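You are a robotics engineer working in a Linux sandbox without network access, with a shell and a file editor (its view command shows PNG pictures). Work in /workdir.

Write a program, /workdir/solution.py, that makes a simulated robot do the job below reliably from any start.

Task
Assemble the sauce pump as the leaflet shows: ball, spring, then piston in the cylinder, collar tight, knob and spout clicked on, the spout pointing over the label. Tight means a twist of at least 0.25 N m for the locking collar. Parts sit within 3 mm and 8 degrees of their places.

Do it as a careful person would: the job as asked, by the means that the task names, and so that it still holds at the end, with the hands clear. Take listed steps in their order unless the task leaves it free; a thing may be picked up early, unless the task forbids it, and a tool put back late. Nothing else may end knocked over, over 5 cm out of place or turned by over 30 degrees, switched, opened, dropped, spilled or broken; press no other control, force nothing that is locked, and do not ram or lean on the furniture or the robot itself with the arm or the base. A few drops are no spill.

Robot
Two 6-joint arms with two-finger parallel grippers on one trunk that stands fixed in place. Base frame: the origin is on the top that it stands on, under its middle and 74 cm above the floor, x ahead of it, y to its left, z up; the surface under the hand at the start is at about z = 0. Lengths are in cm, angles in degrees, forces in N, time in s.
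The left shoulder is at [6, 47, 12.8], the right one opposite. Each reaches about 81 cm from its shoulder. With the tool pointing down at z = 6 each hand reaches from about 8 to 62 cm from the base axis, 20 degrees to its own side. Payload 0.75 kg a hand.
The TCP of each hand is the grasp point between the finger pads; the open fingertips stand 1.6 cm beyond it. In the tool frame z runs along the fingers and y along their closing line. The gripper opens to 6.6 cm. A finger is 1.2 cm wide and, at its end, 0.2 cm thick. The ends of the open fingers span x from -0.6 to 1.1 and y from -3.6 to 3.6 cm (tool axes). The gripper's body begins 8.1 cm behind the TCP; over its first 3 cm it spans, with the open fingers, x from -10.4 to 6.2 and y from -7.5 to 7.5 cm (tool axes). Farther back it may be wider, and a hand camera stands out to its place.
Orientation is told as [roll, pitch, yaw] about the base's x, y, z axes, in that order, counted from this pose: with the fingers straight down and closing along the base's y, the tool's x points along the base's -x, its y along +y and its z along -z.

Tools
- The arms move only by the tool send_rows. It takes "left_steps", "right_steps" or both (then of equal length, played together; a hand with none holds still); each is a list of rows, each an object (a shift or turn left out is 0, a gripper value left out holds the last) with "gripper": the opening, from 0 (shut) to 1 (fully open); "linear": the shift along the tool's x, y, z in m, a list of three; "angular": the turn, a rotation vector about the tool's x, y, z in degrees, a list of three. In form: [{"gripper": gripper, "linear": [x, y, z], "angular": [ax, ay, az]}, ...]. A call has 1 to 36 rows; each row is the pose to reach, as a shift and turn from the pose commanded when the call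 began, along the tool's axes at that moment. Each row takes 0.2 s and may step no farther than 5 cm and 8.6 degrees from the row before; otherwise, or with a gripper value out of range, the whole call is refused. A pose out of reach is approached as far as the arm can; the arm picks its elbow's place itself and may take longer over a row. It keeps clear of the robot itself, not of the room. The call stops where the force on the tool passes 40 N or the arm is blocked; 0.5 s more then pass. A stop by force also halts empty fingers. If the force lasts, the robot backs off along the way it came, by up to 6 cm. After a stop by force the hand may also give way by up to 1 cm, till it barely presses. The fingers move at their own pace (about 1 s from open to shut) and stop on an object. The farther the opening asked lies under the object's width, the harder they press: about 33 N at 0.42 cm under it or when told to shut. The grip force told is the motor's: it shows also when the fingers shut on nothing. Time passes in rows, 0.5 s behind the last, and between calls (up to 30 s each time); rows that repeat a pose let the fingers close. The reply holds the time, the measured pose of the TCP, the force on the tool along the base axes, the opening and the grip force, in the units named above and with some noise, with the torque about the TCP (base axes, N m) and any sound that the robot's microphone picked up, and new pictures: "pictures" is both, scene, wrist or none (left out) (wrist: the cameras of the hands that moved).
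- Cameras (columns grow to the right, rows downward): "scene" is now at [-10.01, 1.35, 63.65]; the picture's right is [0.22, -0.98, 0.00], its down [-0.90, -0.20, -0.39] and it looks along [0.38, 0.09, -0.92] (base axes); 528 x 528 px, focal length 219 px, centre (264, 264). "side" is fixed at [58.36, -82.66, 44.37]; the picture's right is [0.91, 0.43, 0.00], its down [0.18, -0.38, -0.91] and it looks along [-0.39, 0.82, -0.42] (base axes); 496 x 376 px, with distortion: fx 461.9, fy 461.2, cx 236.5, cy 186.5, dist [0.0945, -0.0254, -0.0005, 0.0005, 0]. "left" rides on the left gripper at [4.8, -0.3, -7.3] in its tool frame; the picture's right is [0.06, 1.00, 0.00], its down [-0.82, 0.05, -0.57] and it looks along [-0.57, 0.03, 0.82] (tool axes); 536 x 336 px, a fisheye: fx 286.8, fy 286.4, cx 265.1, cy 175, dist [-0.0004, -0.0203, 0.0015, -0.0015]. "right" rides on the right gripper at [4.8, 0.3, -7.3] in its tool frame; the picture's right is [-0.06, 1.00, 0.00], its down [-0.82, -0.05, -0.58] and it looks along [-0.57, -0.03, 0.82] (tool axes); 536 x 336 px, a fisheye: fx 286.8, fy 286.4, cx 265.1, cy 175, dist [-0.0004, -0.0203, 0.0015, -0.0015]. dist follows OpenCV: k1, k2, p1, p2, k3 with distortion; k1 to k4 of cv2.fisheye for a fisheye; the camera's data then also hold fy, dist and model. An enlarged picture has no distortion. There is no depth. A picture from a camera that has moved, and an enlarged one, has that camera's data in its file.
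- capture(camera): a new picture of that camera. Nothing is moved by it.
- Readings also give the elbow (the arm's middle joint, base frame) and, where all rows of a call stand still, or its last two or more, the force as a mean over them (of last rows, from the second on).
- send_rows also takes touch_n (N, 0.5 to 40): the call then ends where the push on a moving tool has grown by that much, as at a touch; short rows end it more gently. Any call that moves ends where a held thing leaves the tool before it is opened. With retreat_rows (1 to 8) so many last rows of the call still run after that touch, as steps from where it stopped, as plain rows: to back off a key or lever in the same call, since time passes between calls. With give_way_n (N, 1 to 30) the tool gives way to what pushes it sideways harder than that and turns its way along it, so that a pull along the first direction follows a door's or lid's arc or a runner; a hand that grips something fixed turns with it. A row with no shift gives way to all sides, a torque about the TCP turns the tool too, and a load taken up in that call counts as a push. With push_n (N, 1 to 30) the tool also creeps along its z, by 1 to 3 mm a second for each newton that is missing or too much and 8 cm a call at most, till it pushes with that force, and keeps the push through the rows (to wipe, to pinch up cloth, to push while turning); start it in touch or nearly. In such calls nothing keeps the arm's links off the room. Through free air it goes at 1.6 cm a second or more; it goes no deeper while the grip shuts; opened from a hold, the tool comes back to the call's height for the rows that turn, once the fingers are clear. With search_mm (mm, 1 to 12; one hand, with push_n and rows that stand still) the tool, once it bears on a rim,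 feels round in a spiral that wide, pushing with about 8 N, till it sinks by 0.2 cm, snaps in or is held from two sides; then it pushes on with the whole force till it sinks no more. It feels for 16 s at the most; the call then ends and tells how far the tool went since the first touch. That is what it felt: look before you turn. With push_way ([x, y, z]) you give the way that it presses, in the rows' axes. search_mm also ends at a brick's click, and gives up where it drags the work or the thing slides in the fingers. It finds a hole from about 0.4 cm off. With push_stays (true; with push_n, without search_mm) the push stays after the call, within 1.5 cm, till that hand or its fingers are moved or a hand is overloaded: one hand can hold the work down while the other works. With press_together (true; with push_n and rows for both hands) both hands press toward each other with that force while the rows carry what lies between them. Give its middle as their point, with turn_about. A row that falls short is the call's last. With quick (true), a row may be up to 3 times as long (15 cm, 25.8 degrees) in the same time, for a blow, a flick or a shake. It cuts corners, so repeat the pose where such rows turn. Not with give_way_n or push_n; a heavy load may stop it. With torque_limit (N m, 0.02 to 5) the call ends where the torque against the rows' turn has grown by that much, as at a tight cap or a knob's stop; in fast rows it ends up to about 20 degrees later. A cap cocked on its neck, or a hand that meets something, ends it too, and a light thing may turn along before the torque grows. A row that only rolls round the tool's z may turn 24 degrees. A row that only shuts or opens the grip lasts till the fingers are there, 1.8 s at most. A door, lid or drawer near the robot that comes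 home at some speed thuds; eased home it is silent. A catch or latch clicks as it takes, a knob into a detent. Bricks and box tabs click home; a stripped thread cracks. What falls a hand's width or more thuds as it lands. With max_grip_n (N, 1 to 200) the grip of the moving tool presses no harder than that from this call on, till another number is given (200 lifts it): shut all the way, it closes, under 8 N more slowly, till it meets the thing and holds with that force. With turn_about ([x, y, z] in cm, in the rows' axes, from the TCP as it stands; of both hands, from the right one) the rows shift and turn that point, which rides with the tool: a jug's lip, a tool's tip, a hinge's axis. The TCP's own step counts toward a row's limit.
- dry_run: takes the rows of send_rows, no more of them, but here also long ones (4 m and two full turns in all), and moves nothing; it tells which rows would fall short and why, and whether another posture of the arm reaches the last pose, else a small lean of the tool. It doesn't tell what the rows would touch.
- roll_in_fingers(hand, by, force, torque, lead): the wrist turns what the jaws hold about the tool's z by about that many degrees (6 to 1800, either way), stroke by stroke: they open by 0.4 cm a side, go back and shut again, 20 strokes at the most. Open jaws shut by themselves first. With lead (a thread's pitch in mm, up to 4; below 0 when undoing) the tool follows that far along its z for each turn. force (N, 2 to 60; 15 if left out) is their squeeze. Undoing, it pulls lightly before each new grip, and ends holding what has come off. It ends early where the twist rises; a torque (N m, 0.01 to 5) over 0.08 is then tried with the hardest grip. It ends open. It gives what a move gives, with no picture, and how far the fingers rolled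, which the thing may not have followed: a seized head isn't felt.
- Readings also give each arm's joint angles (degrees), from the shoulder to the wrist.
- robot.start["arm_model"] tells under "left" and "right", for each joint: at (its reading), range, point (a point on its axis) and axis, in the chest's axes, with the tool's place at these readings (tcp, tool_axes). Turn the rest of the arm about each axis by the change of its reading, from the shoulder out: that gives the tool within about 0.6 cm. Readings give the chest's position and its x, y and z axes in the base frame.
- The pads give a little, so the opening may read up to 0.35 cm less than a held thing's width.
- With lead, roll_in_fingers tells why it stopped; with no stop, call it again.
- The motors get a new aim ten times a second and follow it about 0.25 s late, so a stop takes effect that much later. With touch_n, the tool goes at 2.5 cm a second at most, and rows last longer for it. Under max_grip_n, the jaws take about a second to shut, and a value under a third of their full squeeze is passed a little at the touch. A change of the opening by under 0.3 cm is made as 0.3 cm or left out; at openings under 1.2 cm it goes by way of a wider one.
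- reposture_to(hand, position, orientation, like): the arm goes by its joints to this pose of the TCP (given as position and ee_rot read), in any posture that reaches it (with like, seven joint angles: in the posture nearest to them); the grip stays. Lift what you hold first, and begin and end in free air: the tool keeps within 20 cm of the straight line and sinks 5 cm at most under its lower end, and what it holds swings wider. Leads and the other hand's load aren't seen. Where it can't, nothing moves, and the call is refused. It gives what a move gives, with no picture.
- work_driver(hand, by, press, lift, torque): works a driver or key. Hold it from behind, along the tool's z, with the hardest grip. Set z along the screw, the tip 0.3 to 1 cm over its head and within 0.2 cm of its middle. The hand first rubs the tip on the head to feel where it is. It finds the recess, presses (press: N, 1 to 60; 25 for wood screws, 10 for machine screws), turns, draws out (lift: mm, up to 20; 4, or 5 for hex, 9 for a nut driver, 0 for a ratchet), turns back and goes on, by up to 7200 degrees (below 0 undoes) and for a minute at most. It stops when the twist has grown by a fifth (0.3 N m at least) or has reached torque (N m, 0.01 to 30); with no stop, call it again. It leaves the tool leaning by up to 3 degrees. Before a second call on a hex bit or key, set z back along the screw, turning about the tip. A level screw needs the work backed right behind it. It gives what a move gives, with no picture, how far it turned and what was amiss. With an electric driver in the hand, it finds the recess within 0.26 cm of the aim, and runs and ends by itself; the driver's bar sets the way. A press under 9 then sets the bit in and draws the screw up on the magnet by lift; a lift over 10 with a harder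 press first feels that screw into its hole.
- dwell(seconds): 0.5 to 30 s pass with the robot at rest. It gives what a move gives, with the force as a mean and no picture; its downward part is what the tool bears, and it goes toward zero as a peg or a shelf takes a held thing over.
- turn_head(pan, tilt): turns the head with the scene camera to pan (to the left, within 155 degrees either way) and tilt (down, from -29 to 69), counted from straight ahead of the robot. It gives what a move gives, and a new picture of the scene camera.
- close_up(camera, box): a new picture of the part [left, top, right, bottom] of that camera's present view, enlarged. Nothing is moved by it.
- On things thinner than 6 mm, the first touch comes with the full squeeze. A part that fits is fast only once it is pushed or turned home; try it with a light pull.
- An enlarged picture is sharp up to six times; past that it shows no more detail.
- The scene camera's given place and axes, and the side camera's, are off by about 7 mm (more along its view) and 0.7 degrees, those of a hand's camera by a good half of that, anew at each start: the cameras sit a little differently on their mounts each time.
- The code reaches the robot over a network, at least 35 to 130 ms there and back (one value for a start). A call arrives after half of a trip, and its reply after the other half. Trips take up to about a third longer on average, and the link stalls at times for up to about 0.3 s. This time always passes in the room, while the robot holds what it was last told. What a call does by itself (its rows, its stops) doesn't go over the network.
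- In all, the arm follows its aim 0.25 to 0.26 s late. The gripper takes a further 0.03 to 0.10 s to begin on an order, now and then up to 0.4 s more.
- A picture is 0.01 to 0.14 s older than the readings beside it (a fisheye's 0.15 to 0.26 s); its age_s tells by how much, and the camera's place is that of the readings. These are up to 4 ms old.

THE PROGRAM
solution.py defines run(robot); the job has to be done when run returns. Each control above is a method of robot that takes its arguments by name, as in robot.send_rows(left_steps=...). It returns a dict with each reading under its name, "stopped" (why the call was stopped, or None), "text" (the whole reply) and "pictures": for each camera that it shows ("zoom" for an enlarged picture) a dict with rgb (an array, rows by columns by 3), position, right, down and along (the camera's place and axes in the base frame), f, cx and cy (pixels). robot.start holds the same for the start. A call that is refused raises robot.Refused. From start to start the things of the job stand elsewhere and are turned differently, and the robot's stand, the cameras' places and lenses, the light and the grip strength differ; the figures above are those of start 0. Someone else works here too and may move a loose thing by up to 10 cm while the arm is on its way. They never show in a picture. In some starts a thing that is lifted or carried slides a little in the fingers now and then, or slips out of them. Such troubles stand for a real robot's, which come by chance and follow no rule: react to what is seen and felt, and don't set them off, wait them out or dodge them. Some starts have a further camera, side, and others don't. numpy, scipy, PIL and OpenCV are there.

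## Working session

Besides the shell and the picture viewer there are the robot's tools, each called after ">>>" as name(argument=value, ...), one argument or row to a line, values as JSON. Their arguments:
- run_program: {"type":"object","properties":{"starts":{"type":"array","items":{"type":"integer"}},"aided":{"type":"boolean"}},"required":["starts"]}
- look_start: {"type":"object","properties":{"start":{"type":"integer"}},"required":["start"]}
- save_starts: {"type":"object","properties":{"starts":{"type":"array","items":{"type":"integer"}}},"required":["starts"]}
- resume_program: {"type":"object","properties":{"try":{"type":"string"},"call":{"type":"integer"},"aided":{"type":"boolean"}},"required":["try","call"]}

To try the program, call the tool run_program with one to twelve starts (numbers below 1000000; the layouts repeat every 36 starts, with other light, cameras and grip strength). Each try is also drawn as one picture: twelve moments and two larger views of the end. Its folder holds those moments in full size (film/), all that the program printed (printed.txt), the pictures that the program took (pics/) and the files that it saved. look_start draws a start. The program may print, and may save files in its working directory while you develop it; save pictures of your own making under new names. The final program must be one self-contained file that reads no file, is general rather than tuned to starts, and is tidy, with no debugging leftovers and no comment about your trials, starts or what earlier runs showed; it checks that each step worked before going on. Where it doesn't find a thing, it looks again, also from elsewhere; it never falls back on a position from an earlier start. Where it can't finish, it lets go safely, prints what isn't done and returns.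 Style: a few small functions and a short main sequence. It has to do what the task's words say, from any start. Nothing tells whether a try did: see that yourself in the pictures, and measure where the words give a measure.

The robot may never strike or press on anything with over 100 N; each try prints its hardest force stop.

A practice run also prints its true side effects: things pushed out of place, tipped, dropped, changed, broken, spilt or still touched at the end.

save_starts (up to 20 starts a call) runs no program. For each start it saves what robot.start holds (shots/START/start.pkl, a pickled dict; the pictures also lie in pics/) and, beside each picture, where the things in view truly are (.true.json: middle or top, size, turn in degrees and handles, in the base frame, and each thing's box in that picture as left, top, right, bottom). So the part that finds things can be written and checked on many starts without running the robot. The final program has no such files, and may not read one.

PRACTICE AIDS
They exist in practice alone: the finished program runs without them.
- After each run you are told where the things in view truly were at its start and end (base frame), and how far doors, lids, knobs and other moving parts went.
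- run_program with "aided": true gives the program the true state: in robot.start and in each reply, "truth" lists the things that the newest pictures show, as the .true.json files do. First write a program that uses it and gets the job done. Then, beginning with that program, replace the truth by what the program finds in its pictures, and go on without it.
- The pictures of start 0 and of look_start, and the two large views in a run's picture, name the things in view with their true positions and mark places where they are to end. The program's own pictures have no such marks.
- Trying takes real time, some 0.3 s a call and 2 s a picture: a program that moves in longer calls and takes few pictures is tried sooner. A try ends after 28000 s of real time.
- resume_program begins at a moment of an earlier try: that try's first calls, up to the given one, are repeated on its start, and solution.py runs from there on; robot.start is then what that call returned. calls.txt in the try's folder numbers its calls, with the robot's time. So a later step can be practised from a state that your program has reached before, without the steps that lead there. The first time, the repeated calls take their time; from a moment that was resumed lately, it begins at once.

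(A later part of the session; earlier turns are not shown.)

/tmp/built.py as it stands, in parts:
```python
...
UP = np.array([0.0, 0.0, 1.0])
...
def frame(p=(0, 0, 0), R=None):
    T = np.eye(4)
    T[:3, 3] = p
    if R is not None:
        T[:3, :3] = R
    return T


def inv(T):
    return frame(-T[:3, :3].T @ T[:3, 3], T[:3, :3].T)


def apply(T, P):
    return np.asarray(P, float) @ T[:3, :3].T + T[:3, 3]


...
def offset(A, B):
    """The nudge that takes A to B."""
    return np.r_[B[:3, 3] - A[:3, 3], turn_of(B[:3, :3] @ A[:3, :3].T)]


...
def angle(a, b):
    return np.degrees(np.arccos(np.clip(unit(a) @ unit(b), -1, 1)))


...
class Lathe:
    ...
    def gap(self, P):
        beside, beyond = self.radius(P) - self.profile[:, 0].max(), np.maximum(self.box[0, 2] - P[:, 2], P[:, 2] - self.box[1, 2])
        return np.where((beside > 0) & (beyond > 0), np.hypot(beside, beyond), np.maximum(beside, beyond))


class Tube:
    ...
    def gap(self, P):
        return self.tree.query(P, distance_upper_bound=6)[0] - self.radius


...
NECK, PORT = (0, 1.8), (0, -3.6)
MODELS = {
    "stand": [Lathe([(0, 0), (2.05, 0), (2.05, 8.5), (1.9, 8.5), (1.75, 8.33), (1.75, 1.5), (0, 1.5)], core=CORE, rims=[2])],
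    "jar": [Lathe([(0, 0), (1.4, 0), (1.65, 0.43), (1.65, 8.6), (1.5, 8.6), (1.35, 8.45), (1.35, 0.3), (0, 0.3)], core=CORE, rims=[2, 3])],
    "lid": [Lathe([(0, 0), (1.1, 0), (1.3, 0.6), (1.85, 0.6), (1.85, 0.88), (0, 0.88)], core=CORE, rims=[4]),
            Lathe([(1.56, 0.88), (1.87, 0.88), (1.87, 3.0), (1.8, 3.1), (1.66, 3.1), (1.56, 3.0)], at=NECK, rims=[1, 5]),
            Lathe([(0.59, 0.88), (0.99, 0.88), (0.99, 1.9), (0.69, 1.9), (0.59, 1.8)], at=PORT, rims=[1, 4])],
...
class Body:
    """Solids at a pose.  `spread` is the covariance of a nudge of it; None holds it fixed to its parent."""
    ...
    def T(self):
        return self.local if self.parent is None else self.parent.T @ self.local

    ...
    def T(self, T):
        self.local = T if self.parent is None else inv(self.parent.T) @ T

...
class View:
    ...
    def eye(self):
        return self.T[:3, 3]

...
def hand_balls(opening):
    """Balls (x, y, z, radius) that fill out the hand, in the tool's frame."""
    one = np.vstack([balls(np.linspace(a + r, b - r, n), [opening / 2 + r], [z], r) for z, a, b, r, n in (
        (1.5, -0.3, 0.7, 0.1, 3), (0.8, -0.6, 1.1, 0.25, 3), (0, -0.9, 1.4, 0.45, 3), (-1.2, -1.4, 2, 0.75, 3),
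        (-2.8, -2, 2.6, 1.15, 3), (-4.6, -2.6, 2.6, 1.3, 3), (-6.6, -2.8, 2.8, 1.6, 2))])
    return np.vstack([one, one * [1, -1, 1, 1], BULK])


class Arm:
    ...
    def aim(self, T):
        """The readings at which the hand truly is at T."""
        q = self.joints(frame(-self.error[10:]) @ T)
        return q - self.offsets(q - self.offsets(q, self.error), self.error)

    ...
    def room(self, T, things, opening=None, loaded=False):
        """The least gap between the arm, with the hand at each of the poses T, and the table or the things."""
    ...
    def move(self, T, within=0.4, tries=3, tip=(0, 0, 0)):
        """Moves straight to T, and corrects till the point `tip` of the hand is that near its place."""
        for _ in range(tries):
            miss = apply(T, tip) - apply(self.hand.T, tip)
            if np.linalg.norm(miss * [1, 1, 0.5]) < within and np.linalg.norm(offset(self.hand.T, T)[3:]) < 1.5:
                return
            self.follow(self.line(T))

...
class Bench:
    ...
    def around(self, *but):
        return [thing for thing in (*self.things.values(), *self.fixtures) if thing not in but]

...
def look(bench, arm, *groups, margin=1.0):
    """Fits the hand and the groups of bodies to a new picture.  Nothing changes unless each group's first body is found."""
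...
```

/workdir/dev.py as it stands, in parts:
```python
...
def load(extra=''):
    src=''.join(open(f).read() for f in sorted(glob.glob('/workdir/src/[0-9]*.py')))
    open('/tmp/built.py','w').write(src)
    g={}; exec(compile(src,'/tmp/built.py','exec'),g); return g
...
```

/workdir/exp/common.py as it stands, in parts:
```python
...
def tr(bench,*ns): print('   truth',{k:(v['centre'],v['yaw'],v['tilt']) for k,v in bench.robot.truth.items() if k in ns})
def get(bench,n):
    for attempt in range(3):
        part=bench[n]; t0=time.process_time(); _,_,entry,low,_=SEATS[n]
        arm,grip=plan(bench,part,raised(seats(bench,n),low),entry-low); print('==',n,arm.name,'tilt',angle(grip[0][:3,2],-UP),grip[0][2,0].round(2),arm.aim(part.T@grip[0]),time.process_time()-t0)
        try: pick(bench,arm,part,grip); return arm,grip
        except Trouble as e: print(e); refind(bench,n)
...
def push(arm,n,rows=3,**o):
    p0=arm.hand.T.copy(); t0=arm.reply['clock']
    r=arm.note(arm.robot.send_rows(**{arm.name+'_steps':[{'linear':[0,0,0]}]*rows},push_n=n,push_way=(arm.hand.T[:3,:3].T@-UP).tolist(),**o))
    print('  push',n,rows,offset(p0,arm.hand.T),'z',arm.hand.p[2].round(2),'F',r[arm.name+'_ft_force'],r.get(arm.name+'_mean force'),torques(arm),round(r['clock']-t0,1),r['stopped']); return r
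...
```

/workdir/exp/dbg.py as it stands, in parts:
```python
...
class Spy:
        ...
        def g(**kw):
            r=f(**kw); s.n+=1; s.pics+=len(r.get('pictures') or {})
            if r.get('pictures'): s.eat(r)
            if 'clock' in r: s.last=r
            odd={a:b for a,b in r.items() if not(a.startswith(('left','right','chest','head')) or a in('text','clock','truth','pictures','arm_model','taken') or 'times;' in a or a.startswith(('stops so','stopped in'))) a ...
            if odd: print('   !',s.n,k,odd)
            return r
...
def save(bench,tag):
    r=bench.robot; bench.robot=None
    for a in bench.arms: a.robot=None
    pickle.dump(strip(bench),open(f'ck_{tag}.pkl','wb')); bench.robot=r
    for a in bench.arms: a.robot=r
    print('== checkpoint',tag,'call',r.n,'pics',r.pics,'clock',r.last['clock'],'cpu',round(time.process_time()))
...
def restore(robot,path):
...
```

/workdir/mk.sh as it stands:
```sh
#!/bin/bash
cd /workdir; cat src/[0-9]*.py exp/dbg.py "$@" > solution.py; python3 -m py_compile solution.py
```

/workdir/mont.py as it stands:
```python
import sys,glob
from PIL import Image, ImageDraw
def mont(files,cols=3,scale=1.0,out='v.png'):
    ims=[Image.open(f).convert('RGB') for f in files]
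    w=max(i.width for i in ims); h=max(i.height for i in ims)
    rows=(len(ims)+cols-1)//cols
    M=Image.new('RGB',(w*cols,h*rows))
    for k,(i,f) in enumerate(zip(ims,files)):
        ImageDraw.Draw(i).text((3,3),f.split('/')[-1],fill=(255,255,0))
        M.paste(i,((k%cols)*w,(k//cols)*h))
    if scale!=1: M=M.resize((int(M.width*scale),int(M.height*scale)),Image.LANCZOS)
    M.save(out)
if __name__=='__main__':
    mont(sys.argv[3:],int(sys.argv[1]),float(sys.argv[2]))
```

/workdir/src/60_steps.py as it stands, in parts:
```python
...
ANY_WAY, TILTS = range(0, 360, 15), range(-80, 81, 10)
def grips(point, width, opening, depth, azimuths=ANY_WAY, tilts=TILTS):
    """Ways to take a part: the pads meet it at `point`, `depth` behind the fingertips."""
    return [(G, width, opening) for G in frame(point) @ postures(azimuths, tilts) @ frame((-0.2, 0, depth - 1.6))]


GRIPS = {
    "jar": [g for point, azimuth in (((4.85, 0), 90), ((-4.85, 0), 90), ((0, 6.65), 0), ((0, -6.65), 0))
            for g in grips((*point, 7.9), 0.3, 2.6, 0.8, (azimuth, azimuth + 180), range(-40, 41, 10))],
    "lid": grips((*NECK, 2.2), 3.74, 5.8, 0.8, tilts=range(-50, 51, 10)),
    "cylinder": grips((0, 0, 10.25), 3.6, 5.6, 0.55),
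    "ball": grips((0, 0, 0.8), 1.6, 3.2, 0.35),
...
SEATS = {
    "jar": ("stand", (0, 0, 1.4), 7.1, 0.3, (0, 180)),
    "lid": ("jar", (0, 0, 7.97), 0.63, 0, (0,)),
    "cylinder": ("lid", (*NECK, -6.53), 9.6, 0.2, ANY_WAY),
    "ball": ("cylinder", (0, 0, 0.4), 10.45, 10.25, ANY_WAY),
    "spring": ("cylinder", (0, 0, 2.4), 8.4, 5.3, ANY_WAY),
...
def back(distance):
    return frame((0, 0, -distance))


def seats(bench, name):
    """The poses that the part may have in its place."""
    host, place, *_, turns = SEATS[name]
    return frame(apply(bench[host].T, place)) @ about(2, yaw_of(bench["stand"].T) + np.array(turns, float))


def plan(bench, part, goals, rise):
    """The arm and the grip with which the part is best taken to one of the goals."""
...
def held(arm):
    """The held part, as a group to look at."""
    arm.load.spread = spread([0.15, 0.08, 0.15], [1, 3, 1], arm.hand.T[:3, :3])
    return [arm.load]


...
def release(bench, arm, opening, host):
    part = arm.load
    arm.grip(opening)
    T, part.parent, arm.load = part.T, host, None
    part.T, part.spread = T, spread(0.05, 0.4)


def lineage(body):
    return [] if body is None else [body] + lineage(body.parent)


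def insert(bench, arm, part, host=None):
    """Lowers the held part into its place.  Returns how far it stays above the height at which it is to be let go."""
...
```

```bash
cd /workdir && cat shots/7/pics/000_scene.true.json | python3 -c "
import json,sys
d=json.load(sys.stdin)
for t in (d if isinstance(d,list) else d.get('things',d)): print(t)
"; cat tr.py; cat dev.py | head -80; cat relook.py; tail -30 runs/025_start7/printed.txt
```

```text
{'name': 'sauce pump stand', 'centre': [20.3, -3.0, 4.3], 'size': [10.8, 14.4, 8.5], 'yaw': 60.0, 'tilt': 0, 'foot_top_z': [0.0, 8.5], 'box': [255, 224, 308, 284]}
{'name': 'sauce jar', 'centre': [43.8, 1.8, 4.3], 'size': [10.0, 13.6, 8.6], 'yaw': -148.0, 'tilt': 0, 'foot_top_z': [0.0, 8.6], 'box': [246, 169, 293, 217]}
{'name': 'pump lid', 'centre': [26.3, 29.4, 1.6], 'size': [10.4, 14.0, 3.1], 'yaw': -68.0, 'tilt': 0, 'foot_top_z': [0.0, 3.1], 'box': [166, 218, 202, 259]}
{'name': 'pump cylinder', 'centre': [14.6, -20.0, 5.4], 'size': [3.6, 3.6, 10.8], 'yaw': 53.0, 'tilt': 0, 'foot_top_z': [0.0, 10.8], 'box': [330, 260, 353, 284]}
{'name': 'valve ball', 'centre': [28.5, -28.0, 2.8], 'size': [1.6, 1.6, 1.6], 'yaw': -90.0, 'tilt': 0, 'foot_top_z': [2.0, 3.6]}
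{'name': 'pump spring', 'centre': [38.3, -16.6, 2.4], 'size': [2.1, 2.1, 4.8], 'yaw': -155.0, 'tilt': 0, 'foot_top_z': [0.0, 4.8], 'box': [317, 206, 326, 219]}
{'name': 'pump piston', 'centre': [41.8, -21.2, 3.9], 'size': [2.1, 2.1, 7.8], 'yaw': 18.0, 'tilt': 0, 'foot_top_z': [0.0, 7.8], 'box': [329, 194, 340, 212]}
{'name': 'locking collar', 'centre': [24.3, 11.0, 1.4], 'size': [5.0, 5.0, 2.8], 'yaw': -166.0, 'tilt': 0, 'foot_top_z': [0.0, 2.8], 'box': [230, 237, 246, 254]}
{'name': 'plunger knob', 'centre': [34.3, 17.0, 1.4], 'size': [4.0, 4.0, 2.7], 'yaw': -161.0, 'tilt': 0, 'foot_top_z': [0.0, 2.7], 'box': [217, 213, 230, 224]}
{'name': 'pump spout', 'centre': [20.5, -31.6, 0.9], 'size': [1.9, 7.7, 6.5], 'yaw': -20.0, 'tilt': 97, 'foot_top_z': [-0.5, 2.2], 'box': [359, 254, 383, 277]}
{'name': 'leaflet', 'centre': [58.8, -31.1, 13.3], 'size': [42.0, 19.3, 26.5], 'yaw': -89.0, 'tilt': 0, 'foot_top_z': [0.0, 26.5], 'box': [300, 89, 445, 197]}
import json,glob,pickle
def truth(s):
    d={}
    for f in glob.glob(f'shots/{s}/pics/*.true.json'):
        for t in json.load(open(f))['things']: d[t['name']]=t
    return d
if __name__=='__main__':
    for s in range(36):
        d=truth(s); st=pickle.load(open(f'shots/{s}/start.pkl','rb'))
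        print(s, list(st['pictures']), st['head pan, tilt'], st['pictures']['scene']['position'], st['pictures']['scene']['f'], st['chest position'], st['left_position'], st['right_position'])
        for n in ["sauce pump stand","sauce jar","pump lid","pump cylinder","valve ball","pump spring","pump piston","locking collar","plunger knob","pump spout","leaflet"]+[k for k in d if k not in ["sauce pump stand","sauce jar","pump lid","pump cylinder","valve ball","pump spring","pump piston","locking collar","plunger knob","pump spout","leaflet"]]:
            t=d.get(n)
            print('    ',n, None if t is None else (t['centre'],t['size'],t['yaw'],t['tilt'],t['foot_top_z']))
import glob,pickle,json,sys,os
def load(extra=''):
    src=''.join(open(f).read() for f in sorted(glob.glob('/workdir/src/[0-9]*.py')))
    open('/tmp/built.py','w').write(src)
    g={}; exec(compile(src,'/tmp/built.py','exec'),g); return g
globals().update({k:v for k,v in load().items() if not k.startswith('__')})
from PIL import Image
NAMES={'sauce pump stand':'stand','sauce jar':'jar','pump lid':'lid','pump cylinder':'cylinder','valve ball':'ball','pump spring':'spring','pump piston':'piston','locking collar':'collar','plunger knob':'knob','pump spout':'spout','leaflet':'leaflet'}
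def camT(pic):
    R=np.column_stack([pic['right'],pic['down'],pic['along']]); u,s,vt=np.linalg.svd(R)
    return frame(pic['position'],u@vt)
def fitted(view,bodies,others=(),size=320,step=None,margin=0.08):
    U=[view.trace(b,[*bodies,*others],step)[1] for b in bodies]; A=np.vstack(U)
    if not len(A): return cv2.resize(view.rgb,(size,size))
    c=(A.min(0)+A.max(0))/2; k=size/(np.ptp(A,axis=0).max()*(1+2*margin)+6)
    M=np.array([[k,0,size/2-k*c[0]],[0,k,size/2-k*c[1]]]); im=cv2.warpAffine(view.rgb,M,(size,size),flags=cv2.INTER_CUBIC)
    for j,uv in enumerate(U):
        for u in uv*k+M[:,2]: cv2.circle(im,tuple(np.rint(u*16).astype(int).tolist()),6,[(255,0,255),(255,255,0),(0,255,255),(255,128,0)][j%4],-1,cv2.LINE_AA,4)
    return im
def overlay(view,bodies,others=(),scale=1,crop=False,step=None):
    im=cv2.resize(view.rgb,None,fx=scale,fy=scale,interpolation=cv2.INTER_CUBIC); U=[]
    for b in bodies:
        P,uv,n=view.trace(b,[*bodies,*others],step); U.append(uv)
        for u in (uv+0.5)*scale-0.5: cv2.circle(im,tuple(np.rint(u*16).astype(int).tolist()),12,(255,0,255),-1,cv2.LINE_AA,4)
    if crop and len(np.vstack(U)):
        U=np.vstack(U); a=np.maximum((U.min(0)-12)*scale,0).astype(int); b=((U.max(0)+12)*scale).astype(int); im=im[a[1]:b[1],a[0]:b[0]]
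    return im
def tile(ims,cols=3,size=None,out='/workdir/v.png',labels=None):
    if size: ims=[cv2.resize(i,None,fx=size/max(i.shape[:2]),fy=size/max(i.shape[:2]),interpolation=cv2.INTER_AREA if max(i.shape[:2])>size else cv2.INTER_CUBIC) for i in ims]
    h=max(i.shape[0] for i in ims); w=max(i.shape[1] for i in ims); rows=(len(ims)+cols-1)//cols
    M=np.zeros((rows*h,cols*w,3),np.uint8)
    for k,i in enumerate(ims):
        M[k//cols*h:k//cols*h+i.shape[0],k%cols*w:k%cols*w+i.shape[1]]=i
        if labels: cv2.putText(M,str(labels[k]),(k%cols*w+3,k//cols*h+12),0,0.42,(255,255,0),1,cv2.LINE_AA)
    Image.fromarray(M).save(out)
np.set_printoptions(precision=2,suppress=True,linewidth=170)
def rectify(view,T,xr,yr,k=60,grid=1.0):
    """plane spanned by T's first two axes; x right, y up"""
    xs=np.arange(xr[0],xr[1],1/k); ys=np.arange(yr[1],yr[0],-1/k); X,Y=np.meshgrid(xs,ys)
    uv=view.project(apply(T,np.stack([X,Y,0*X],-1))).astype(np.float32)
    im=cv2.remap(view.rgb,uv,None,cv2.INTER_CUBIC); o=im.copy()
    for x in np.arange(np.ceil(xr[0]),xr[1],grid): u=int(round((x-xr[0])*k)); cv2.line(o,(u,0),(u,im.shape[0]),(255,255,0),1); cv2.putText(im,f'{x:g}',(u+2,12),0,0.4,(255,255,255)); cv2.putText(o,f'{x:g}',(u+2,12),0,0.4,(255,255,255))
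    for y in np.arange(np.ceil(yr[0]),yr[1],grid): u=int(round((yr[1]-y)*k)); cv2.line(o,(0,u),(im.shape[1],u),(255,255,0),1); cv2.putText(im,f'{y:g}',(2,u-2),0,0.4,(255,255,255)); cv2.putText(o,f'{y:g}',(2,u-2),0,0.4,(255,255,255))
    return cv2.addWeighted(im,0.65,o,0.35,0)
def loadpic(path):
    p=json.load(open(path[:-4]+'.json')); p={k:(np.array(v) if isinstance(v,list) else v) for k,v in p.items()}; p['rgb']=np.array(Image.open(path).convert('RGB')); return p
def rotm(rpy): return Rotation.from_euler('xyz',rpy,degrees=True).as_matrix()@TOOL_DOWN
from dev import *
import dev
def loadlook(path,G=None):
    G=G or vars(dev)
    d=pickle.load(open(path,'rb')); pre=d['pre']; pic=dict(d['pic']); pic['rgb']=cv2.imdecode(pic['rgb'],1)
    B=G['Body']; hands={n:B('hand',G['fingers'](w),T.copy(),step=0.15) for n,(T,w) in pre['hands'].items()}
    things={n:B(n,G['MODELS'][n],T.copy(),sp,step=st) for n,(T,sp,par,st) in pre['things'].items()}
    lu={**things,**hands,None:None}
    for n,(T,sp,par,st) in pre['things'].items(): things[n].parent=lu[par]
    hand=hands[d['arm']]; hand.spread=d['doubt']
    view=G['View'](pic,hand,d['local']); groups=[[things[n] for n in g] for g in d['groups']]
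    bodies=[b for g in groups for b in g]; P=np.vstack([b.corners() for b in bodies])
    others=[hand]+[t for t in things.values() if t.gap(P).min()<10]
    return view,groups,bodies,others,d
def redo(path,G=None,jit=None):
    G=G or vars(dev)
    view,groups,bodies,others,d=loadlook(path,G)
    if jit is not None: view.mount.T=nudged(view.mount.T,np.linalg.cholesky(view.mount.spread)@jit)
    for g in groups: G['slide'](view,g,others)
    G['fit']([view],bodies,others)
    return view,bodies,others,d
    #54 l sink rows1 miss[-0.06 -0.01  0.19 -0.11 -0.09  0.02] z21.90 F[3.6, -5.8, 4.7] tau[ 0.89 -1.41 -2.34] ask[0.02 0.04 0.5 ] got[-0.07 -0.06  0.29] w3.88
    #55 l sink rows1 miss[-0.08  0.01 -0.   -0.06 -0.01 -0.01] z21.65 F[2.4, -7.0, 6.6] tau[ 0.19 -2.37 -3.16] ask[0.09 0.09 0.33] got[-0.   -0.04  0.54] w3.88
    #56 l sink rows1 miss[-0.07 -0.01 -0.1   0.03 -0.07  0.11] z21.30 F[1.7, -7.0, 5.7] tau[-0.13 -1.89 -2.78] ask[0.09 0.1  0.32] got[-0.04  0.04  0.59] w3.88
 look6 #57 l ok hand[ 0.14  0.08 -0.14  0.11 -0.05 -0.  ] 0.5s knob:0.91/178[-0.19 -0.12  0.15] t0/0 piston:0.73/50[-0.17 -0.03  0.18] t0/0 cylinder:0.00/0[-0.18 -0.06  0.18] t0/0 lid:0.93/66[-0.21 -0.11  0.16] t0/0 jar:0.00/0[-0.22 -0.14  0.14] t0/0 stand:0.00/0[-0.22 -0.12  0.09] t0/0
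    #58 l move rows1 miss[-0.11 -0.05 -0.12  0.29  0.2   0.06] z20.91 F[6.3, -16.9, 4.9] tau[ 0.83 -0.73 -4.54] ask[-0.05 -0.2   0.61] got[-0.17  0.05  0.42] w3.88
    #59 l move rows1 miss[-0.07 -0.06 -0.31  0.03  0.14  0.03] z20.72 F[6.4, -19.9, 6.0] tau[ 0.53 -1.05 -5.42] ask[ 0.12 -0.25  0.19] got[ 0.05 -0.17  0.66] w3.88
    #60 l move rows1 miss[ 0.08  0.   -0.11  0.02  0.14  0.03] z20.92 F[-2.0, 0.8, -8.2] tau[-0.75  3.68  2.7 ] ask[ 0.06 -0.09 -0.48] got[ 0.21  0.02 -0.41] w3.88
    #61 l sink rows1 miss[ 0.1   0.05  0.28  0.01 -0.09 -0.19] z20.45 F[7.6, -17.9, 5.7] tau[ 1.27 -1.09 -5.15] ask[-0.15 -0.14  1.62] got[-0.03 -0.15  1.08] w3.88
    #62 l sink rows1 miss[ 0.02  0.01  0.47 -0.61 -0.14 -0.14] z20.41 F[8.0, -17.4, 8.1] tau[ 1.53 -2.36 -5.97] ask[-0.12  0.    0.98] got[-0.04 -0.41  0.82] w3.88
left 0.984206582551419 62
 look7 #63 l ok hand[ 0.1   0.12 -0.11  0.08 -0.03  0.01] 0.3s knob:0.91/178[-0.24 -0.04  0.12] t1/1 lid:0.92/61[-0.28 -0.15  0.18] t0/0 jar:0.00/0[-0.29 -0.18  0.16] t0/0 stand:0.00/0[-0.28 -0.16  0.1 ] t0/0
   truth {'piston': ([18.8, -2.0, 13.9], 121.0, 1), 'knob': ([19.0, -1.9, 19.1], 59.0, 1)}
== checkpoint knob_on call 63 pics 9 clock 790.9 cpu 6
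  push 3 8 [-0.12 -0.11  0.06 -0.53 -0.09  0.14] z 20.36 F [4.5, -14.0, 8.1] [6.7, -16.06, 8.99] [ 0.28 -2.63 -5.14] 2.5 None
   truth {'piston': ([18.8, -2.0, 13.9], 121.0, 1), 'knob': ([18.9, -1.9, 19.1], 59.0, 1)}
   ! 65 send_rows {'stopped': 'stopped in row 3 (left hand): it sank and bears again, or is held from two sides; the commanded pose is now the measured one', 'the left tool went since the first touch': [0.07, -0.45, -0.9]}
  push 3 3 [ 0.02 -0.48 -0.91 -1.82  0.27  0.05] z 19.45 F [0.5, 0.2, 4.9] [1.13, -3.57, 7.71] [ 0.24 -2.36 -1.57] 9.2 stopped in row 3 (left hand): it sank and bears again, or is held from two sides; the commanded pose is now the measured one
   truth {'piston': ([19.0, -2.2, 13.9], 127.0, 3), 'knob': ([19.0, -2.4, 18.2], 59.0, 2)}
  push 8 8 [-0.04  0.01 -0.03 -0.78  0.07  0.27] z 19.42 F [3.3, -8.8, 13.5] [4.16, -9.15, 13.16] [ 0.43 -5.69 -6.01] 2.2 None
   truth {'piston': ([19.0, -2.2, 13.9], 127.0, 3), 'knob': ([18.9, -2.4, 18.2], 59.0, 3)}
  push 12 8 [-0.04 -0.01 -0.02 -0.79 -0.14  0.05] z 19.39 F [2.6, -5.4, 17.7] [3.7, -8.08, 16.42] [ 0.55 -7.99 -6.8 ] 2.2 None
   truth {'piston': ([19.0, -2.2, 13.9], 127.0, 3), 'knob': ([18.9, -2.4, 18.2], 59.0, 3)}
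   ! 68 send_rows {'heard': 'snap'}
  push 16 8 [-0.08 -0.04 -0.14 -0.87 -0.08  0.16] z 19.25 F [2.8, -5.4, 21.8] [2.88, -6.12, 20.73] [  0.61 -10.05  -8.3 ] 2.1 None
   truth {'piston': ([19.0, -2.2, 13.8], 128.0, 3), 'knob': ([18.8, -2.4, 18.1], 60.0, 5)}
  push 20 8 [-0.02 -0.03 -0.02 -0.82 -0.    0.12] z 19.23 F [1.4, -3.9, 26.7] [2.73, -4.44, 25.23] [  0.14 -12.7   -9.76] 2.2 None
   truth {'piston': ([19.0, -2.3, 13.8], 128.0, 3), 'knob': ([18.8, -2.5, 18.1], 60.0, 5)}
  push 25 8 [ 0.08 -0.03 -0.05 -1.02 -0.31  0.1 ] z 19.17 F [3.4, -2.6, 32.5] [2.7, -4.34, 30.5] [  1.4  -15.84 -11.99] 2.2 None
   truth {'piston': ([19.0, -2.3, 13.8], 128.0, 3), 'knob': ([18.9, -2.6, 18.1], 60.0, 4)}
== checkpoint knob_in call 70 pics 16 clock 813.5 cpu 6
```

```bash
cd /workdir && cat > exp/s2.py <<'EOF'
_tube=Body('t',MODELS['spout'][1:],np.eye(4))
def _free(G,op):
    b=hand_balls(op); return (_tube.gap(apply(G,b[:,:3]))-b[:,3]).min()
GRIPS['spout']=[g for g in grips((0,0,2.15),1.9,3.6,0.5,(0,180),range(-80,81,5)) if _free(g[0],1.9)>0.1]
SEATS['spout']=('lid',(*PORT,0.65),1.25,0,ANY_WAY)
def run(robot):
    print([(round(angle(g[0][:3,2],-UP)),g[0][:3,2].round(1).tolist(),g[0][2,0].round(1)) for g in GRIPS['spout']])
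    robot=Spy(robot); bench=restore(robot,'/workdir/runs/025_start7/ck_knob_in.pkl'); arm=bench.arms[0]
    release(bench,arm,6.0,bench['piston']); arm.move(arm.hand.T@back(8))
    SEATS['spout']=('lid',(*PORT,0.65),1.25,0,(0,))
    print(plan(bench,bench['spout'],seats(bench,'spout'),1.25))
    SEATS['spout']=('lid',(*PORT,0.65),1.25,0,range(-135,136,15))
    arm,grip=get(bench,'spout'); part=bench['spout']; VERB[0]=True
    save(bench,'spout_held')
    print('width',arm.width,'in hand',offset(part.local,inv(grip[0]))); print('left',insert(bench,arm,part),robot.n)
    look(bench,arm,held(arm)+lineage(bench['lid'])); tr(bench,'spout','lid'); print(offset(bench['lid'].T,part.T), inv(bench['lid'].T)@part.T)
    save(bench,'spout_on')
    for n,o in ((3,{}),(3,dict(search_mm=3)),(8,{}),(12,{}),(16,{}),(20,{})):
        r=push(arm,n,8 if not o else 3,pictures='wrist',**o); tr(bench,'spout','lid')
        if r.get('heard'): break
    look(bench,arm,held(arm)+lineage(bench['lid'])); print(inv(bench['lid'].T)@part.T)
    save(bench,'spout_in')
EOF
./mk.sh exp/common.py exp/s2.py
```

```text
(no output)
```

>>> resume_program(
  try="025_start7",
  call=475,
  aided=true,
)

```text
start 7: the program ran to its end; ended at 909 s after 49 calls; force stops 0; side effects: pump lid is still touched; pump spout is still touched; picture: runs/026_start7/film.png
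truly, at the start (base frame, cm): sauce pump stand middle [20.3, -3.0, 4.3], turned 60.0 degrees; sauce jar middle [43.8, 1.8, 4.3], turned -148.0 degrees; pump lid middle [26.3, 29.4, 1.6], turned -68.0 degrees; pump cylinder middle [14.6, -20.0, 5.4], turned 53.0 degrees; valve ball middle [28.5, -28.0, 2.8], turned -90.0 degrees; pump spring middle [38.3, -16.6, 2.4], turned -155.0 degrees; pump piston middle [41.8, -21.2, 3.9], turned 18.0 degrees; locking collar middle [24.3, 11.0, 1.4], turned -166.0 degrees; plunger knob middle [34.3, 17.0, 1.4], turned -161.0 degrees; pump spout middle [20.5, -31.6, 0.9], turned -20.0 degrees; leaflet middle [58.8, -31.1, 13.3], turned -89.0 degrees
truly, at the end (base frame, cm): sauce pump stand middle [20.3, -2.9, 4.3], turned 59.0 degrees; sauce jar middle [20.5, -3.0, 5.7], turned -121.0 degrees; pump lid middle [20.6, -3.1, 10.8], turned 59.0 degrees; pump piston middle [19.1, -2.1, 13.9], turned 130.0 degrees; locking collar middle [19.0, -2.2, 12.8], turned 166.0 degrees; plunger knob middle [19.1, -2.2, 18.1], turned 69.0 degrees; pump spout middle [22.1, -7.5, 13.4], turned -31.0 degrees; tined rotor middle [31.0, 85.5, 6.1], turned -90.0 degrees; leaflet middle [58.8, -31.1, 13.3], turned -89.0 degrees
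75] got[-0.05  0.05  1.08] w1.77
    #41 r sink rows1 miss[-0.01  0.09  0.1   0.43 -0.24 -0.24] z12.51 F[-3.9, -0.2, 3.5] tau[ 1.55 -1.37  0.04] ask[-0.05  0.39 -0.14] got[-0.02  0.16  0.05] w1.77
left 0.07674824520750789 41
 look4 #42 r ok hand[-0.2   0.02 -0.09 -0.03  0.05 -0.06] 0.4s spout:0.54/205[-0.32 -0.01 -0.31] t1/4 lid:0.58/76[-0.08 -0.15  0.19] t0/0 jar:0.00/0[ 0.01 -0.19  0.17] t0/0 stand:0.32/16[ 0.14 -0.28  0.11] t0/0
   truth {'lid': ([20.5, -3.1, 10.9], 57.0, 0), 'spout': ([21.9, -7.5, 13.7], -30.0, 4)}
[  2.62  -1.71   0.63   0.4    0.11 -89.18] [[ 0.01  1.   -0.01 -0.15]
 [-1.    0.01  0.01 -3.12]
 [ 0.01  0.01  1.    0.64]
 [ 0.    0.    0.    1.  ]]
== checkpoint spout_on call 42 pics 5 clock 880.7 cpu 5
  push 3 8 [ 0.11  0.02 -0.03  0.42 -0.05  0.17] z 12.39 F [-2.5, -1.8, 6.9] [-2.38, -0.57, 6.72] [ 0.74 -2.76 -0.58] 2.7 None
   truth {'lid': ([20.5, -3.1, 10.8], 57.0, 0), 'spout': ([21.9, -7.5, 13.5], -30.0, 4)}
   ! 44 send_rows {'the right tool went since the first touch': [0.11, 0.03, -0.05]}
  push 3 3 [ 0.09  0.02 -0.05  0.28  0.85 -0.5 ] z 12.34 F [-6.0, -0.4, 5.6] [0.25, 1.4, 7.79] [ 2.08 -2.41 -0.19] 16.7 None
   truth {'lid': ([20.5, -3.1, 10.8], 59.0, 0), 'spout': ([22.1, -7.5, 13.5], -31.0, 2)}
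  push 8 8 [ 0.01 -0.02 -0.02  0.47 -0.27  0.29] z 12.32 F [-4.3, -0.7, 11.6] [-4.42, -0.72, 10.47] [ 1.68 -4.66 -1.3 ] 2.2 None
   truth {'lid': ([20.5, -3.1, 10.8], 59.0, 0), 'spout': ([22.1, -7.5, 13.5], -31.0, 2)}
  push 12 8 [ 0.01  0.01  0.    0.34 -0.11  0.06] z 12.32 F [-2.9, -3.5, 15.2] [-2.98, -1.22, 14.39] [ 0.76 -6.08 -1.73] 2.2 None
   truth {'lid': ([20.5, -3.1, 10.8], 59.0, 0), 'spout': ([22.1, -7.5, 13.5], -31.0, 3)}
  push 16 8 [ 0.02  0.03 -0.01  0.26  0.03  0.04] z 12.31 F [-3.5, -2.0, 18.9] [-2.85, -2.61, 17.78] [ 1.16 -7.61 -2.55] 2.2 None
   truth {'lid': ([20.6, -3.1, 10.8], 59.0, 0), 'spout': ([22.1, -7.5, 13.4], -31.0, 3)}
  push 20 8 [ 0.01  0.03  0.    0.46 -0.03 -0.03] z 12.31 F [-1.5, -4.3, 23.8] [-2.98, -3.58, 22.1] [-0.   -9.55 -3.36] 2.1 None
   truth {'lid': ([20.6, -3.1, 10.8], 59.0, 0), 'spout': ([22.1, -7.5, 13.4], -31.0, 3)}
 look5 #49 r ok hand[-0.11  0.01 -0.06 -0.12 -0.12 -0.12] 0.4s spout:0.54/191[-0.38  0.05 -0.24] t3/3 lid:0.58/77[-0.11 -0.12  0.32] t0/0 jar:0.00/0[-0.02 -0.17  0.18] t0/0 stand:0.29/15[ 0.2  -0.27  0.12] t0/0
[[-0.01  1.   -0.04 -0.05]
 [-1.   -0.02 -0.04 -3.06]
 [-0.04  0.04  1.    0.49]
 [ 0.    0.    0.    1.  ]]
== checkpoint spout_in call 49 pics 12 clock 908.8 cpu 5
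```

```bash
cd /workdir && head -30 runs/026_start7/printed.txt | cut -c1-330; python3 mont.py 3 1 runs/026_start7/look00[0-5].jpg
```

```text
[(80, [1.0, 0.0, -0.2], np.float64(-1.0)), (75, [1.0, 0.0, -0.3], np.float64(-1.0)), (70, [0.9, 0.0, -0.3], np.float64(-0.9)), (65, [0.9, 0.0, -0.4], np.float64(-0.9)), (60, [0.9, 0.0, -0.5], np.float64(-0.9)), (55, [0.8, 0.0, -0.6], np.float64(-0.8)), (50, [0.8, 0.0, -0.6], np.float64(-0.8)), (45, [0.7, 0.0, -0.7], np.float64(-
(None, None)
== spout right tilt 70.0000000000417 0.94 [  24.6     8.71  131.26   19.51   62.59 -150.57] 0.015119569999999971
 look0 #13 r ok hand[-0.11  0.04 -0.03 -0.19  1.34 -0.08] 0.2s spout:0.46/225[-0.87  0.19  0.01] t97/97
 look1 #16 r ok hand[-0.22  0.04  0.01 -0.02  0.41 -0.07] 0.2s spout:0.51/223[-0.89  0.21  0.01] t97/97
== checkpoint spout_held call 23 pics 2 clock 851.4 cpu 1
width 1.77 in hand [ 0.1  -0.03  0.11  0.19  0.15 -0.35]
    #24 r travel rows14 miss[ 0.    0.1  -0.06 -0.29 -0.33  0.08] z12.58 F[-8.2, -4.7, -5.1] tau[0.67 0.77 3.92] ask[  2.   -11.07  -6.52] got[  2.59 -11.03  -6.54] w1.77
    #25 r travel rows14 miss[ 0.07 -0.13 -0.09 -0.07 -0.12 -0.27] z14.66 F[-9.0, -5.5, -3.2] tau[1.05 0.36 3.58] ask[  2.91  12.1  -11.38] got[  2.65  12.   -11.15] w1.77
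    #26 r travel rows14 miss[ 0.07  0.01  0.1  -0.19  0.1   0.16] z16.23 F[-9.4, -7.4, -3.6] tau[1.28 0.44 3.76] ask[  3.76  12.23 -11.63] got[  3.76  12.41 -12.08] w1.77
    #27 r travel rows14 miss[ 0.05  0.05  0.01 -0.02 -0.19  0.03] z16.73 F[-10.3, -8.8, -1.7] tau[ 1.84 -0.12  3.43] ask[  3.5   11.96 -10.96] got[  3.55  12.   -11.13] w1.77
    #28 r travel rows14 miss[ 0.13  0.01  0.   -0.03  0.05 -0.29] z16.48 F[-11.5, -10.5, -0.9] tau[ 2.56 -0.36  3.29] ask[  3.45  12.09 -11.23] got[  3.31  12.13 -11.28] w1.77
    #29 r travel rows3 miss[0.02 0.01 0.   0.2  0.07 0.08] z16.32 F[-12.0, -10.5, -0.4] tau[ 2.88 -0.5   3.19] ask[ 0.89  2.56 -2.39] got[ 0.86  2.67 -2.46] w1.77
 look2 #30 r ok hand[-0.03  0.12 -0.18 -0.57 -0.64 -0.76] 0.4s lid:0.75/98[-0.36 -0.1   0.18] t0/0 jar:0.00/0[-0.29 -0.13  0.15] t0/0 stand:0.21/20[-0.19 -0.2   0.1 ] t0/0 spout:0.52/216[-0.24 -0.03 -0.4 ] t1/4
    #31 r move rows2 miss[ 0.08 -0.    0.12 -0.25  0.4  -0.41] z16.31 F[-11.6, -10.6, -0.6] tau[ 2.61 -0.41  2.96] ask[ 0.21  4.07 -6.49] got[ 0.07  4.01 -6.47] w1.77
    #32 r move rows1 miss[-0.04 -0.02  0.07  0.14  0.01  0.46] z15.77 F[-2.9, -3.2, 2.2] tau[ 0.63 -1.03  0.39] ask[0.14 0.46 0.31] got[ 0.21  0.57 -0.  ] w1.77
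    #33 r sink rows1 miss[ 0.03  0.05  0.14  0.32 -0.5   0.2 ] z15.37 F[2.7, 1.6, 4.4] tau[-0.64 -1.59 -1.33] ask[-0.07  0.27  0.6 ] got[-0.    0.16  0.28] w1.77
    #34 r sink rows1 miss[-0.01  0.03  0.08  0.01 -0.17  0.03] z15.11 F[2.5, 2.8, 3.6] tau[-0.27 -1.28 -1.33] ask[-0.06  0.28  0.44] got[-0.01  0.19  0.32] w1.77
    #35 r sink rows1 miss[-0.04  0.02 -0.06 -0.1   0.08 -0.11] z14.80 F[2.5, 1.8, 4.9] tau[-0.44 -1.85 -1.46] ask[-0.05  0.23  0.21] got[-0.01  0.23  0.37] w1.77
 look3 #36 r ok hand[-0.15  0.04 -0.03 -0.12 -0.27  0.05] 0.4s spout:0.54/219[-0.29 -0.03 -0.23] t1/3 lid:0.70/75[-0.37 -0.11  0.18] t0/0 jar:0.00/0[-0.27 -0.15  0.15] t0/0 stand:0.58/18[-0.14 -0.24  0.1 ] t0/0
    #37 r move rows1 miss[-0.   -0.02 -0.11 -0.17  0.68 -0.47] z14.17 F[-14.1, -10.1, -0.5] tau[ 3.66 -0.11  3.48] ask[ 0.04  0.79 -0.84] got[-0.1   0.89 -0.4 ] w1.77
    #38 r sink rows1 miss[-0.03 -0.1   0.13 -0.35  0.18  0.52] z13.43 F[-9.5, -9.3, 1.6] tau[ 2.35 -0.58  2.59] ask[0.13 0.77 0.08] got[ 0.17  0.86 -0.35] w1.77
    #39 r sink rows1 miss[ 0.05  0.12  0.28  0.39 -0.21  0.36] z13.22 F[-0.3, -1.8, 7.0] tau[ 0.04 -2.72 -0.86] ask[-0.03  0.24  0.61] got[ 0.07  0.29 -0.09] w1.77
    #40 r sink rows1 miss[-0.02  0.11 -0.16  0.16 -0.13 -0.39] z12.66 F[2.1, 2.6, 5.3] tau[-0.22 -2.07 -1.59] ask[-0.1   0.05  0.75] got[-0.05  0.05  1.08] w1.77
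    #41 r sink rows1 miss[-0.01  0.09  0.1   0.43 -0.24 -0.24] z12.51 F[-3.9, -0.2, 3.5] tau[ 1.55 -1.37  0.04] ask[-0.05  0.39 -0.14] got[-0.02  0.16  0.05] w1.77
left 0.07674824520750789 41
 look4 #42 r ok hand[-0.2   0.02 -0.09 -0.03  0.05 -0.06] 0.4s spout:0.54/205[-0.32 -0.01 -0.31] t1/4 lid:0.58/76[-0.08 -0.15  0.19] t0/0 jar:0.00/0[ 0.01 -0.19  0.17] t0/0 stand:0.32/16[ 0.14 -0.28  0.11] t0/0
   truth {'lid': ([20.5, -3.1, 10.9], 57.0, 0), 'spout': ([21.9, -7.5, 13.7], -30.0, 4)}
[  2.62  -1.71   0.63   0.4    0.11 -89.18] [[ 0.01  1.   -0.01 -0.15]
 [-1.    0.01  0.01 -3.12]
```

View /workdir/v.png

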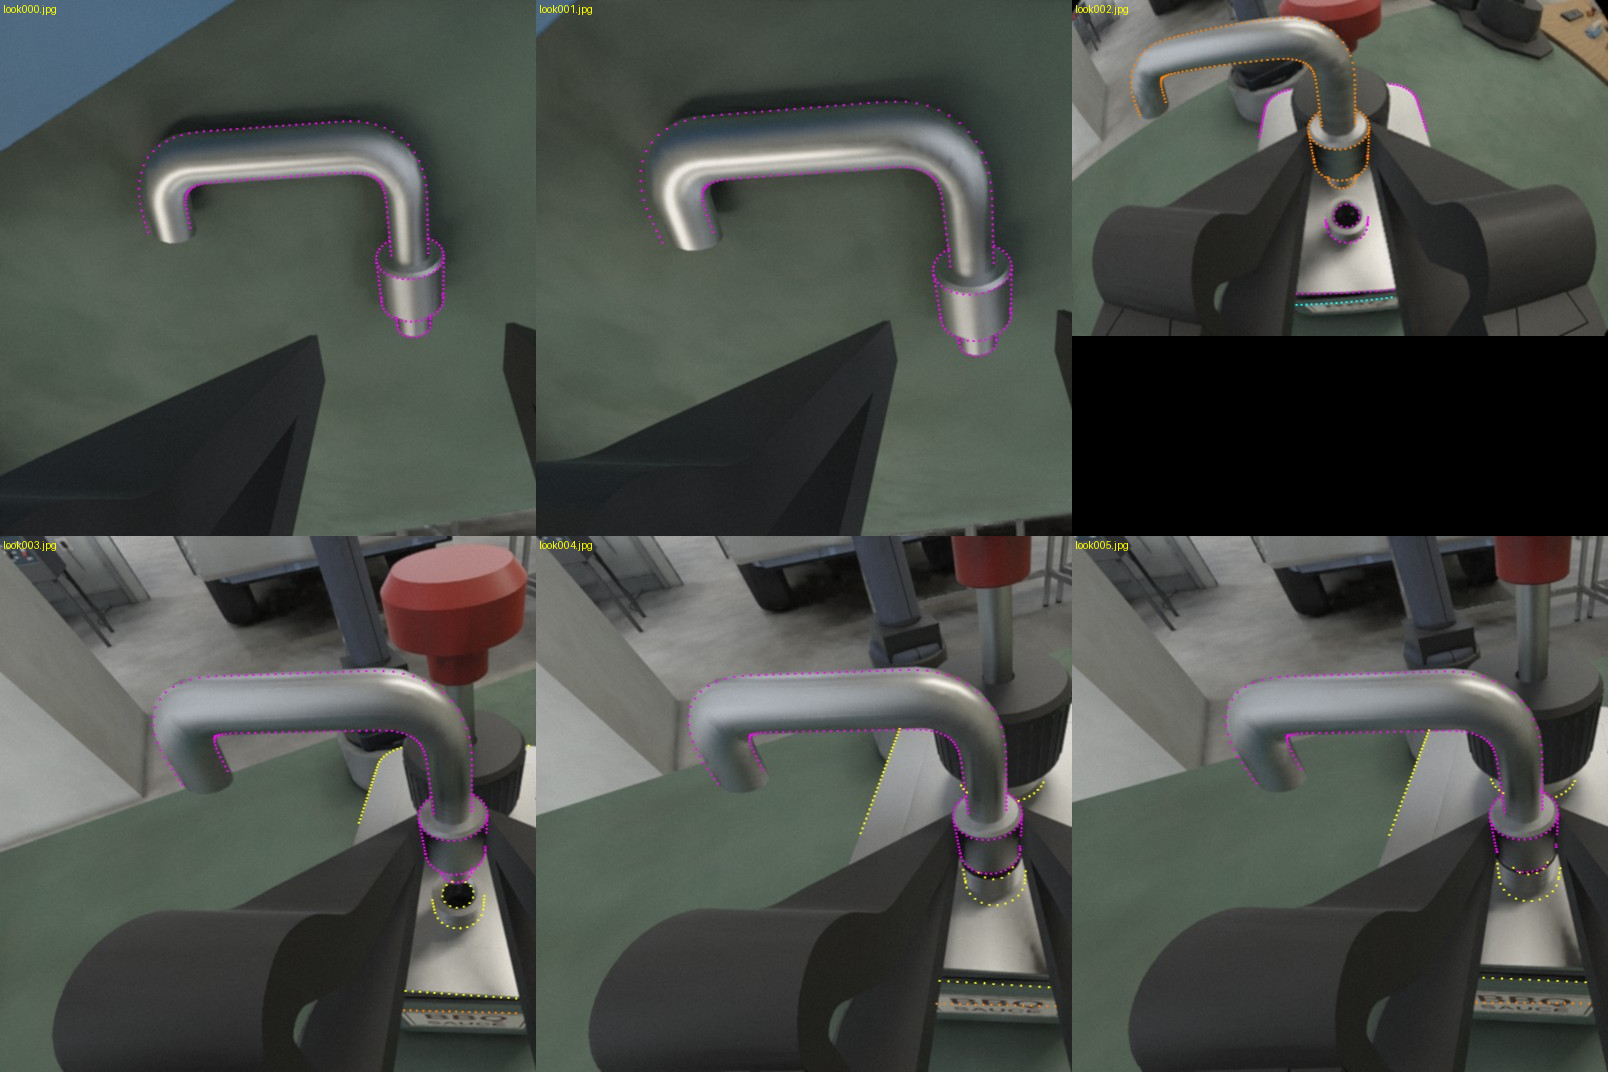

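```bash
cd /workdir && tail -3 runs/026_start7/calls.txt | cut -c1-200; cat > exp/s3.py <<'EOF'
SEATS['spout']=('lid',(*PORT,0.65),1.25,0,ANY_WAY)
def run(robot):
    robot=Spy(robot); bench=restore(robot,'/workdir/runs/026_start7/ck_spout_in.pkl'); arm=bench.arms[1]; part=bench['spout']
    for n,o in ((25,{}),(30,{})):
        r=push(arm,n,8,pictures='wrist',**o); tr(bench,'spout','lid')
        if r.get('heard'): break
    push(arm,2,8)
    release(bench,arm,3.6,bench['lid']); arm.move(arm.hand.T@back(5)); look(bench,arm,[part]+lineage(bench['lid'])); tr(bench,'spout','lid')
    save(bench,'spout_free')
    for a in bench.arms:
      for az in (90,270):
        for yaw in (0,):
            G=grips((0,0,5.6),1.04,3,0.5,(az,),(0,))[0][0]
            T=part.T@G; E=frame(apply(bench['lid'].T,(*PORT,0.65)),bench['lid'].T[:3,:3])@G
            print(a.name,az,a.aim(T),a.aim(E),a.room(np.array([T,E]),bench.around(part),3))
EOF
./mk.sh exp/common.py exp/s3.py
```

```text
522 906.7 s send_rows
523 908.8 s send_rows
524 908.9 s close_up
```

>>> resume_program(
  try="026_start7",
  call=524,
  aided=true,
)

```text
start 7: the program ran to its end; ended at 919 s after 7 calls; force stops 0; side effects: none; picture: runs/027_start7/film.png
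truly, at the start (base frame, cm): sauce pump stand middle [20.3, -3.0, 4.3], turned 60.0 degrees; sauce jar middle [43.8, 1.8, 4.3], turned -148.0 degrees; pump lid middle [26.3, 29.4, 1.6], turned -68.0 degrees; pump cylinder middle [14.6, -20.0, 5.4], turned 53.0 degrees; valve ball middle [28.5, -28.0, 2.8], turned -90.0 degrees; pump spring middle [38.3, -16.6, 2.4], turned -155.0 degrees; pump piston middle [41.8, -21.2, 3.9], turned 18.0 degrees; locking collar middle [24.3, 11.0, 1.4], turned -166.0 degrees; plunger knob middle [34.3, 17.0, 1.4], turned -161.0 degrees; pump spout middle [20.5, -31.6, 0.9], turned -20.0 degrees; leaflet middle [58.8, -31.1, 13.3], turned -89.0 degrees
truly, at the end (base frame, cm): sauce pump stand middle [20.4, -2.9, 4.3], turned 59.0 degrees; sauce jar middle [20.5, -2.8, 5.7], turned -121.0 degrees; pump lid middle [20.5, -2.8, 10.9], turned 59.0 degrees; pump piston middle [19.0, -1.8, 13.9], turned 130.0 degrees; locking collar middle [19.0, -1.9, 12.8], turned 166.0 degrees; plunger knob middle [19.0, -1.9, 18.1], turned 70.0 degrees; pump spout middle [22.2, -7.2, 13.5], turned -29.0 degrees; tined rotor middle [31.0, 85.5, 6.1], turned -90.0 degrees; leaflet middle [58.8, -31.1, 13.3], turned -89.0 degrees
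  push 25 8 [-0.01  0.04 -0.    0.35  0.09 -0.05] z 12.27 F [-5.5, -11.8, 29.7] [-3.94, -9.98, 27.41] [  0.29 -11.75  -2.53] 2.3 None
   truth {'lid': ([20.6, -2.8, 10.8], 60.0, 0), 'spout': ([22.3, -7.1, 13.5], -28.0, 0)}
  push 30 8 [-0.03  0.04 -0.03  0.62 -0.09  0.2 ] z 12.24 F [-3.7, -11.9, 35.5] [-5.11, -12.82, 33.74] [ -0.5  -14.06  -3.78] 2.2 None
   truth {'lid': ([20.6, -2.7, 10.8], 60.0, 0), 'spout': ([22.3, -7.1, 13.5], -28.0, 0)}
  push 2 8 [-0.01 -0.01 -0.01 -1.21  0.51 -0.42] z 12.23 F [-3.0, -5.0, 6.9] [-3.27, -6.06, 15.43] [ 0.18 -2.91 -0.2 ] 2.1 None
 look0 #7 r ok hand[-0.01 -0.11 -0.01  0.04  0.15  0.08] 0.4s spout:0.45/182[-0.75  0.17 -0.6 ] t1/0 lid:0.73/105[-0.29 -0.2   0.19] t0/0 jar:0.00/0[-0.33 -0.13  0.17] t0/0 stand:0.66/21[-0.23 -0.01  0.11] t0/0
   truth {'lid': ([20.5, -2.8, 10.9], 59.0, 0), 'spout': ([22.2, -7.2, 13.5], -29.0, 0)}
== checkpoint spout_free call 7 pics 3 clock 918.9 cpu 1
left 90 [ -71.28   55.58   23.21    0.46  103.54 -130.93] [-71.36  57.05  19.48   0.84 105.38 138.4 ] [0.18 2.36]
left 270 [-71.6   56.83  20.9    0.45 104.6   48.75] [-71.08  58.71  16.4    0.85 106.83 -41.32] [0.18 2.21]
right 90 [67.68 31.61 62.86 -0.72 86.1   5.33] [ 67.59  31.12  62.64  -1.29  86.88 -85.38] [0.18 2.36]
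right 270 [  67.75   30.78   64.13   -0.72   85.65 -174.62] [67.1  31.02 62.79 -1.29 86.83 94.12] [0.18 2.21]
```

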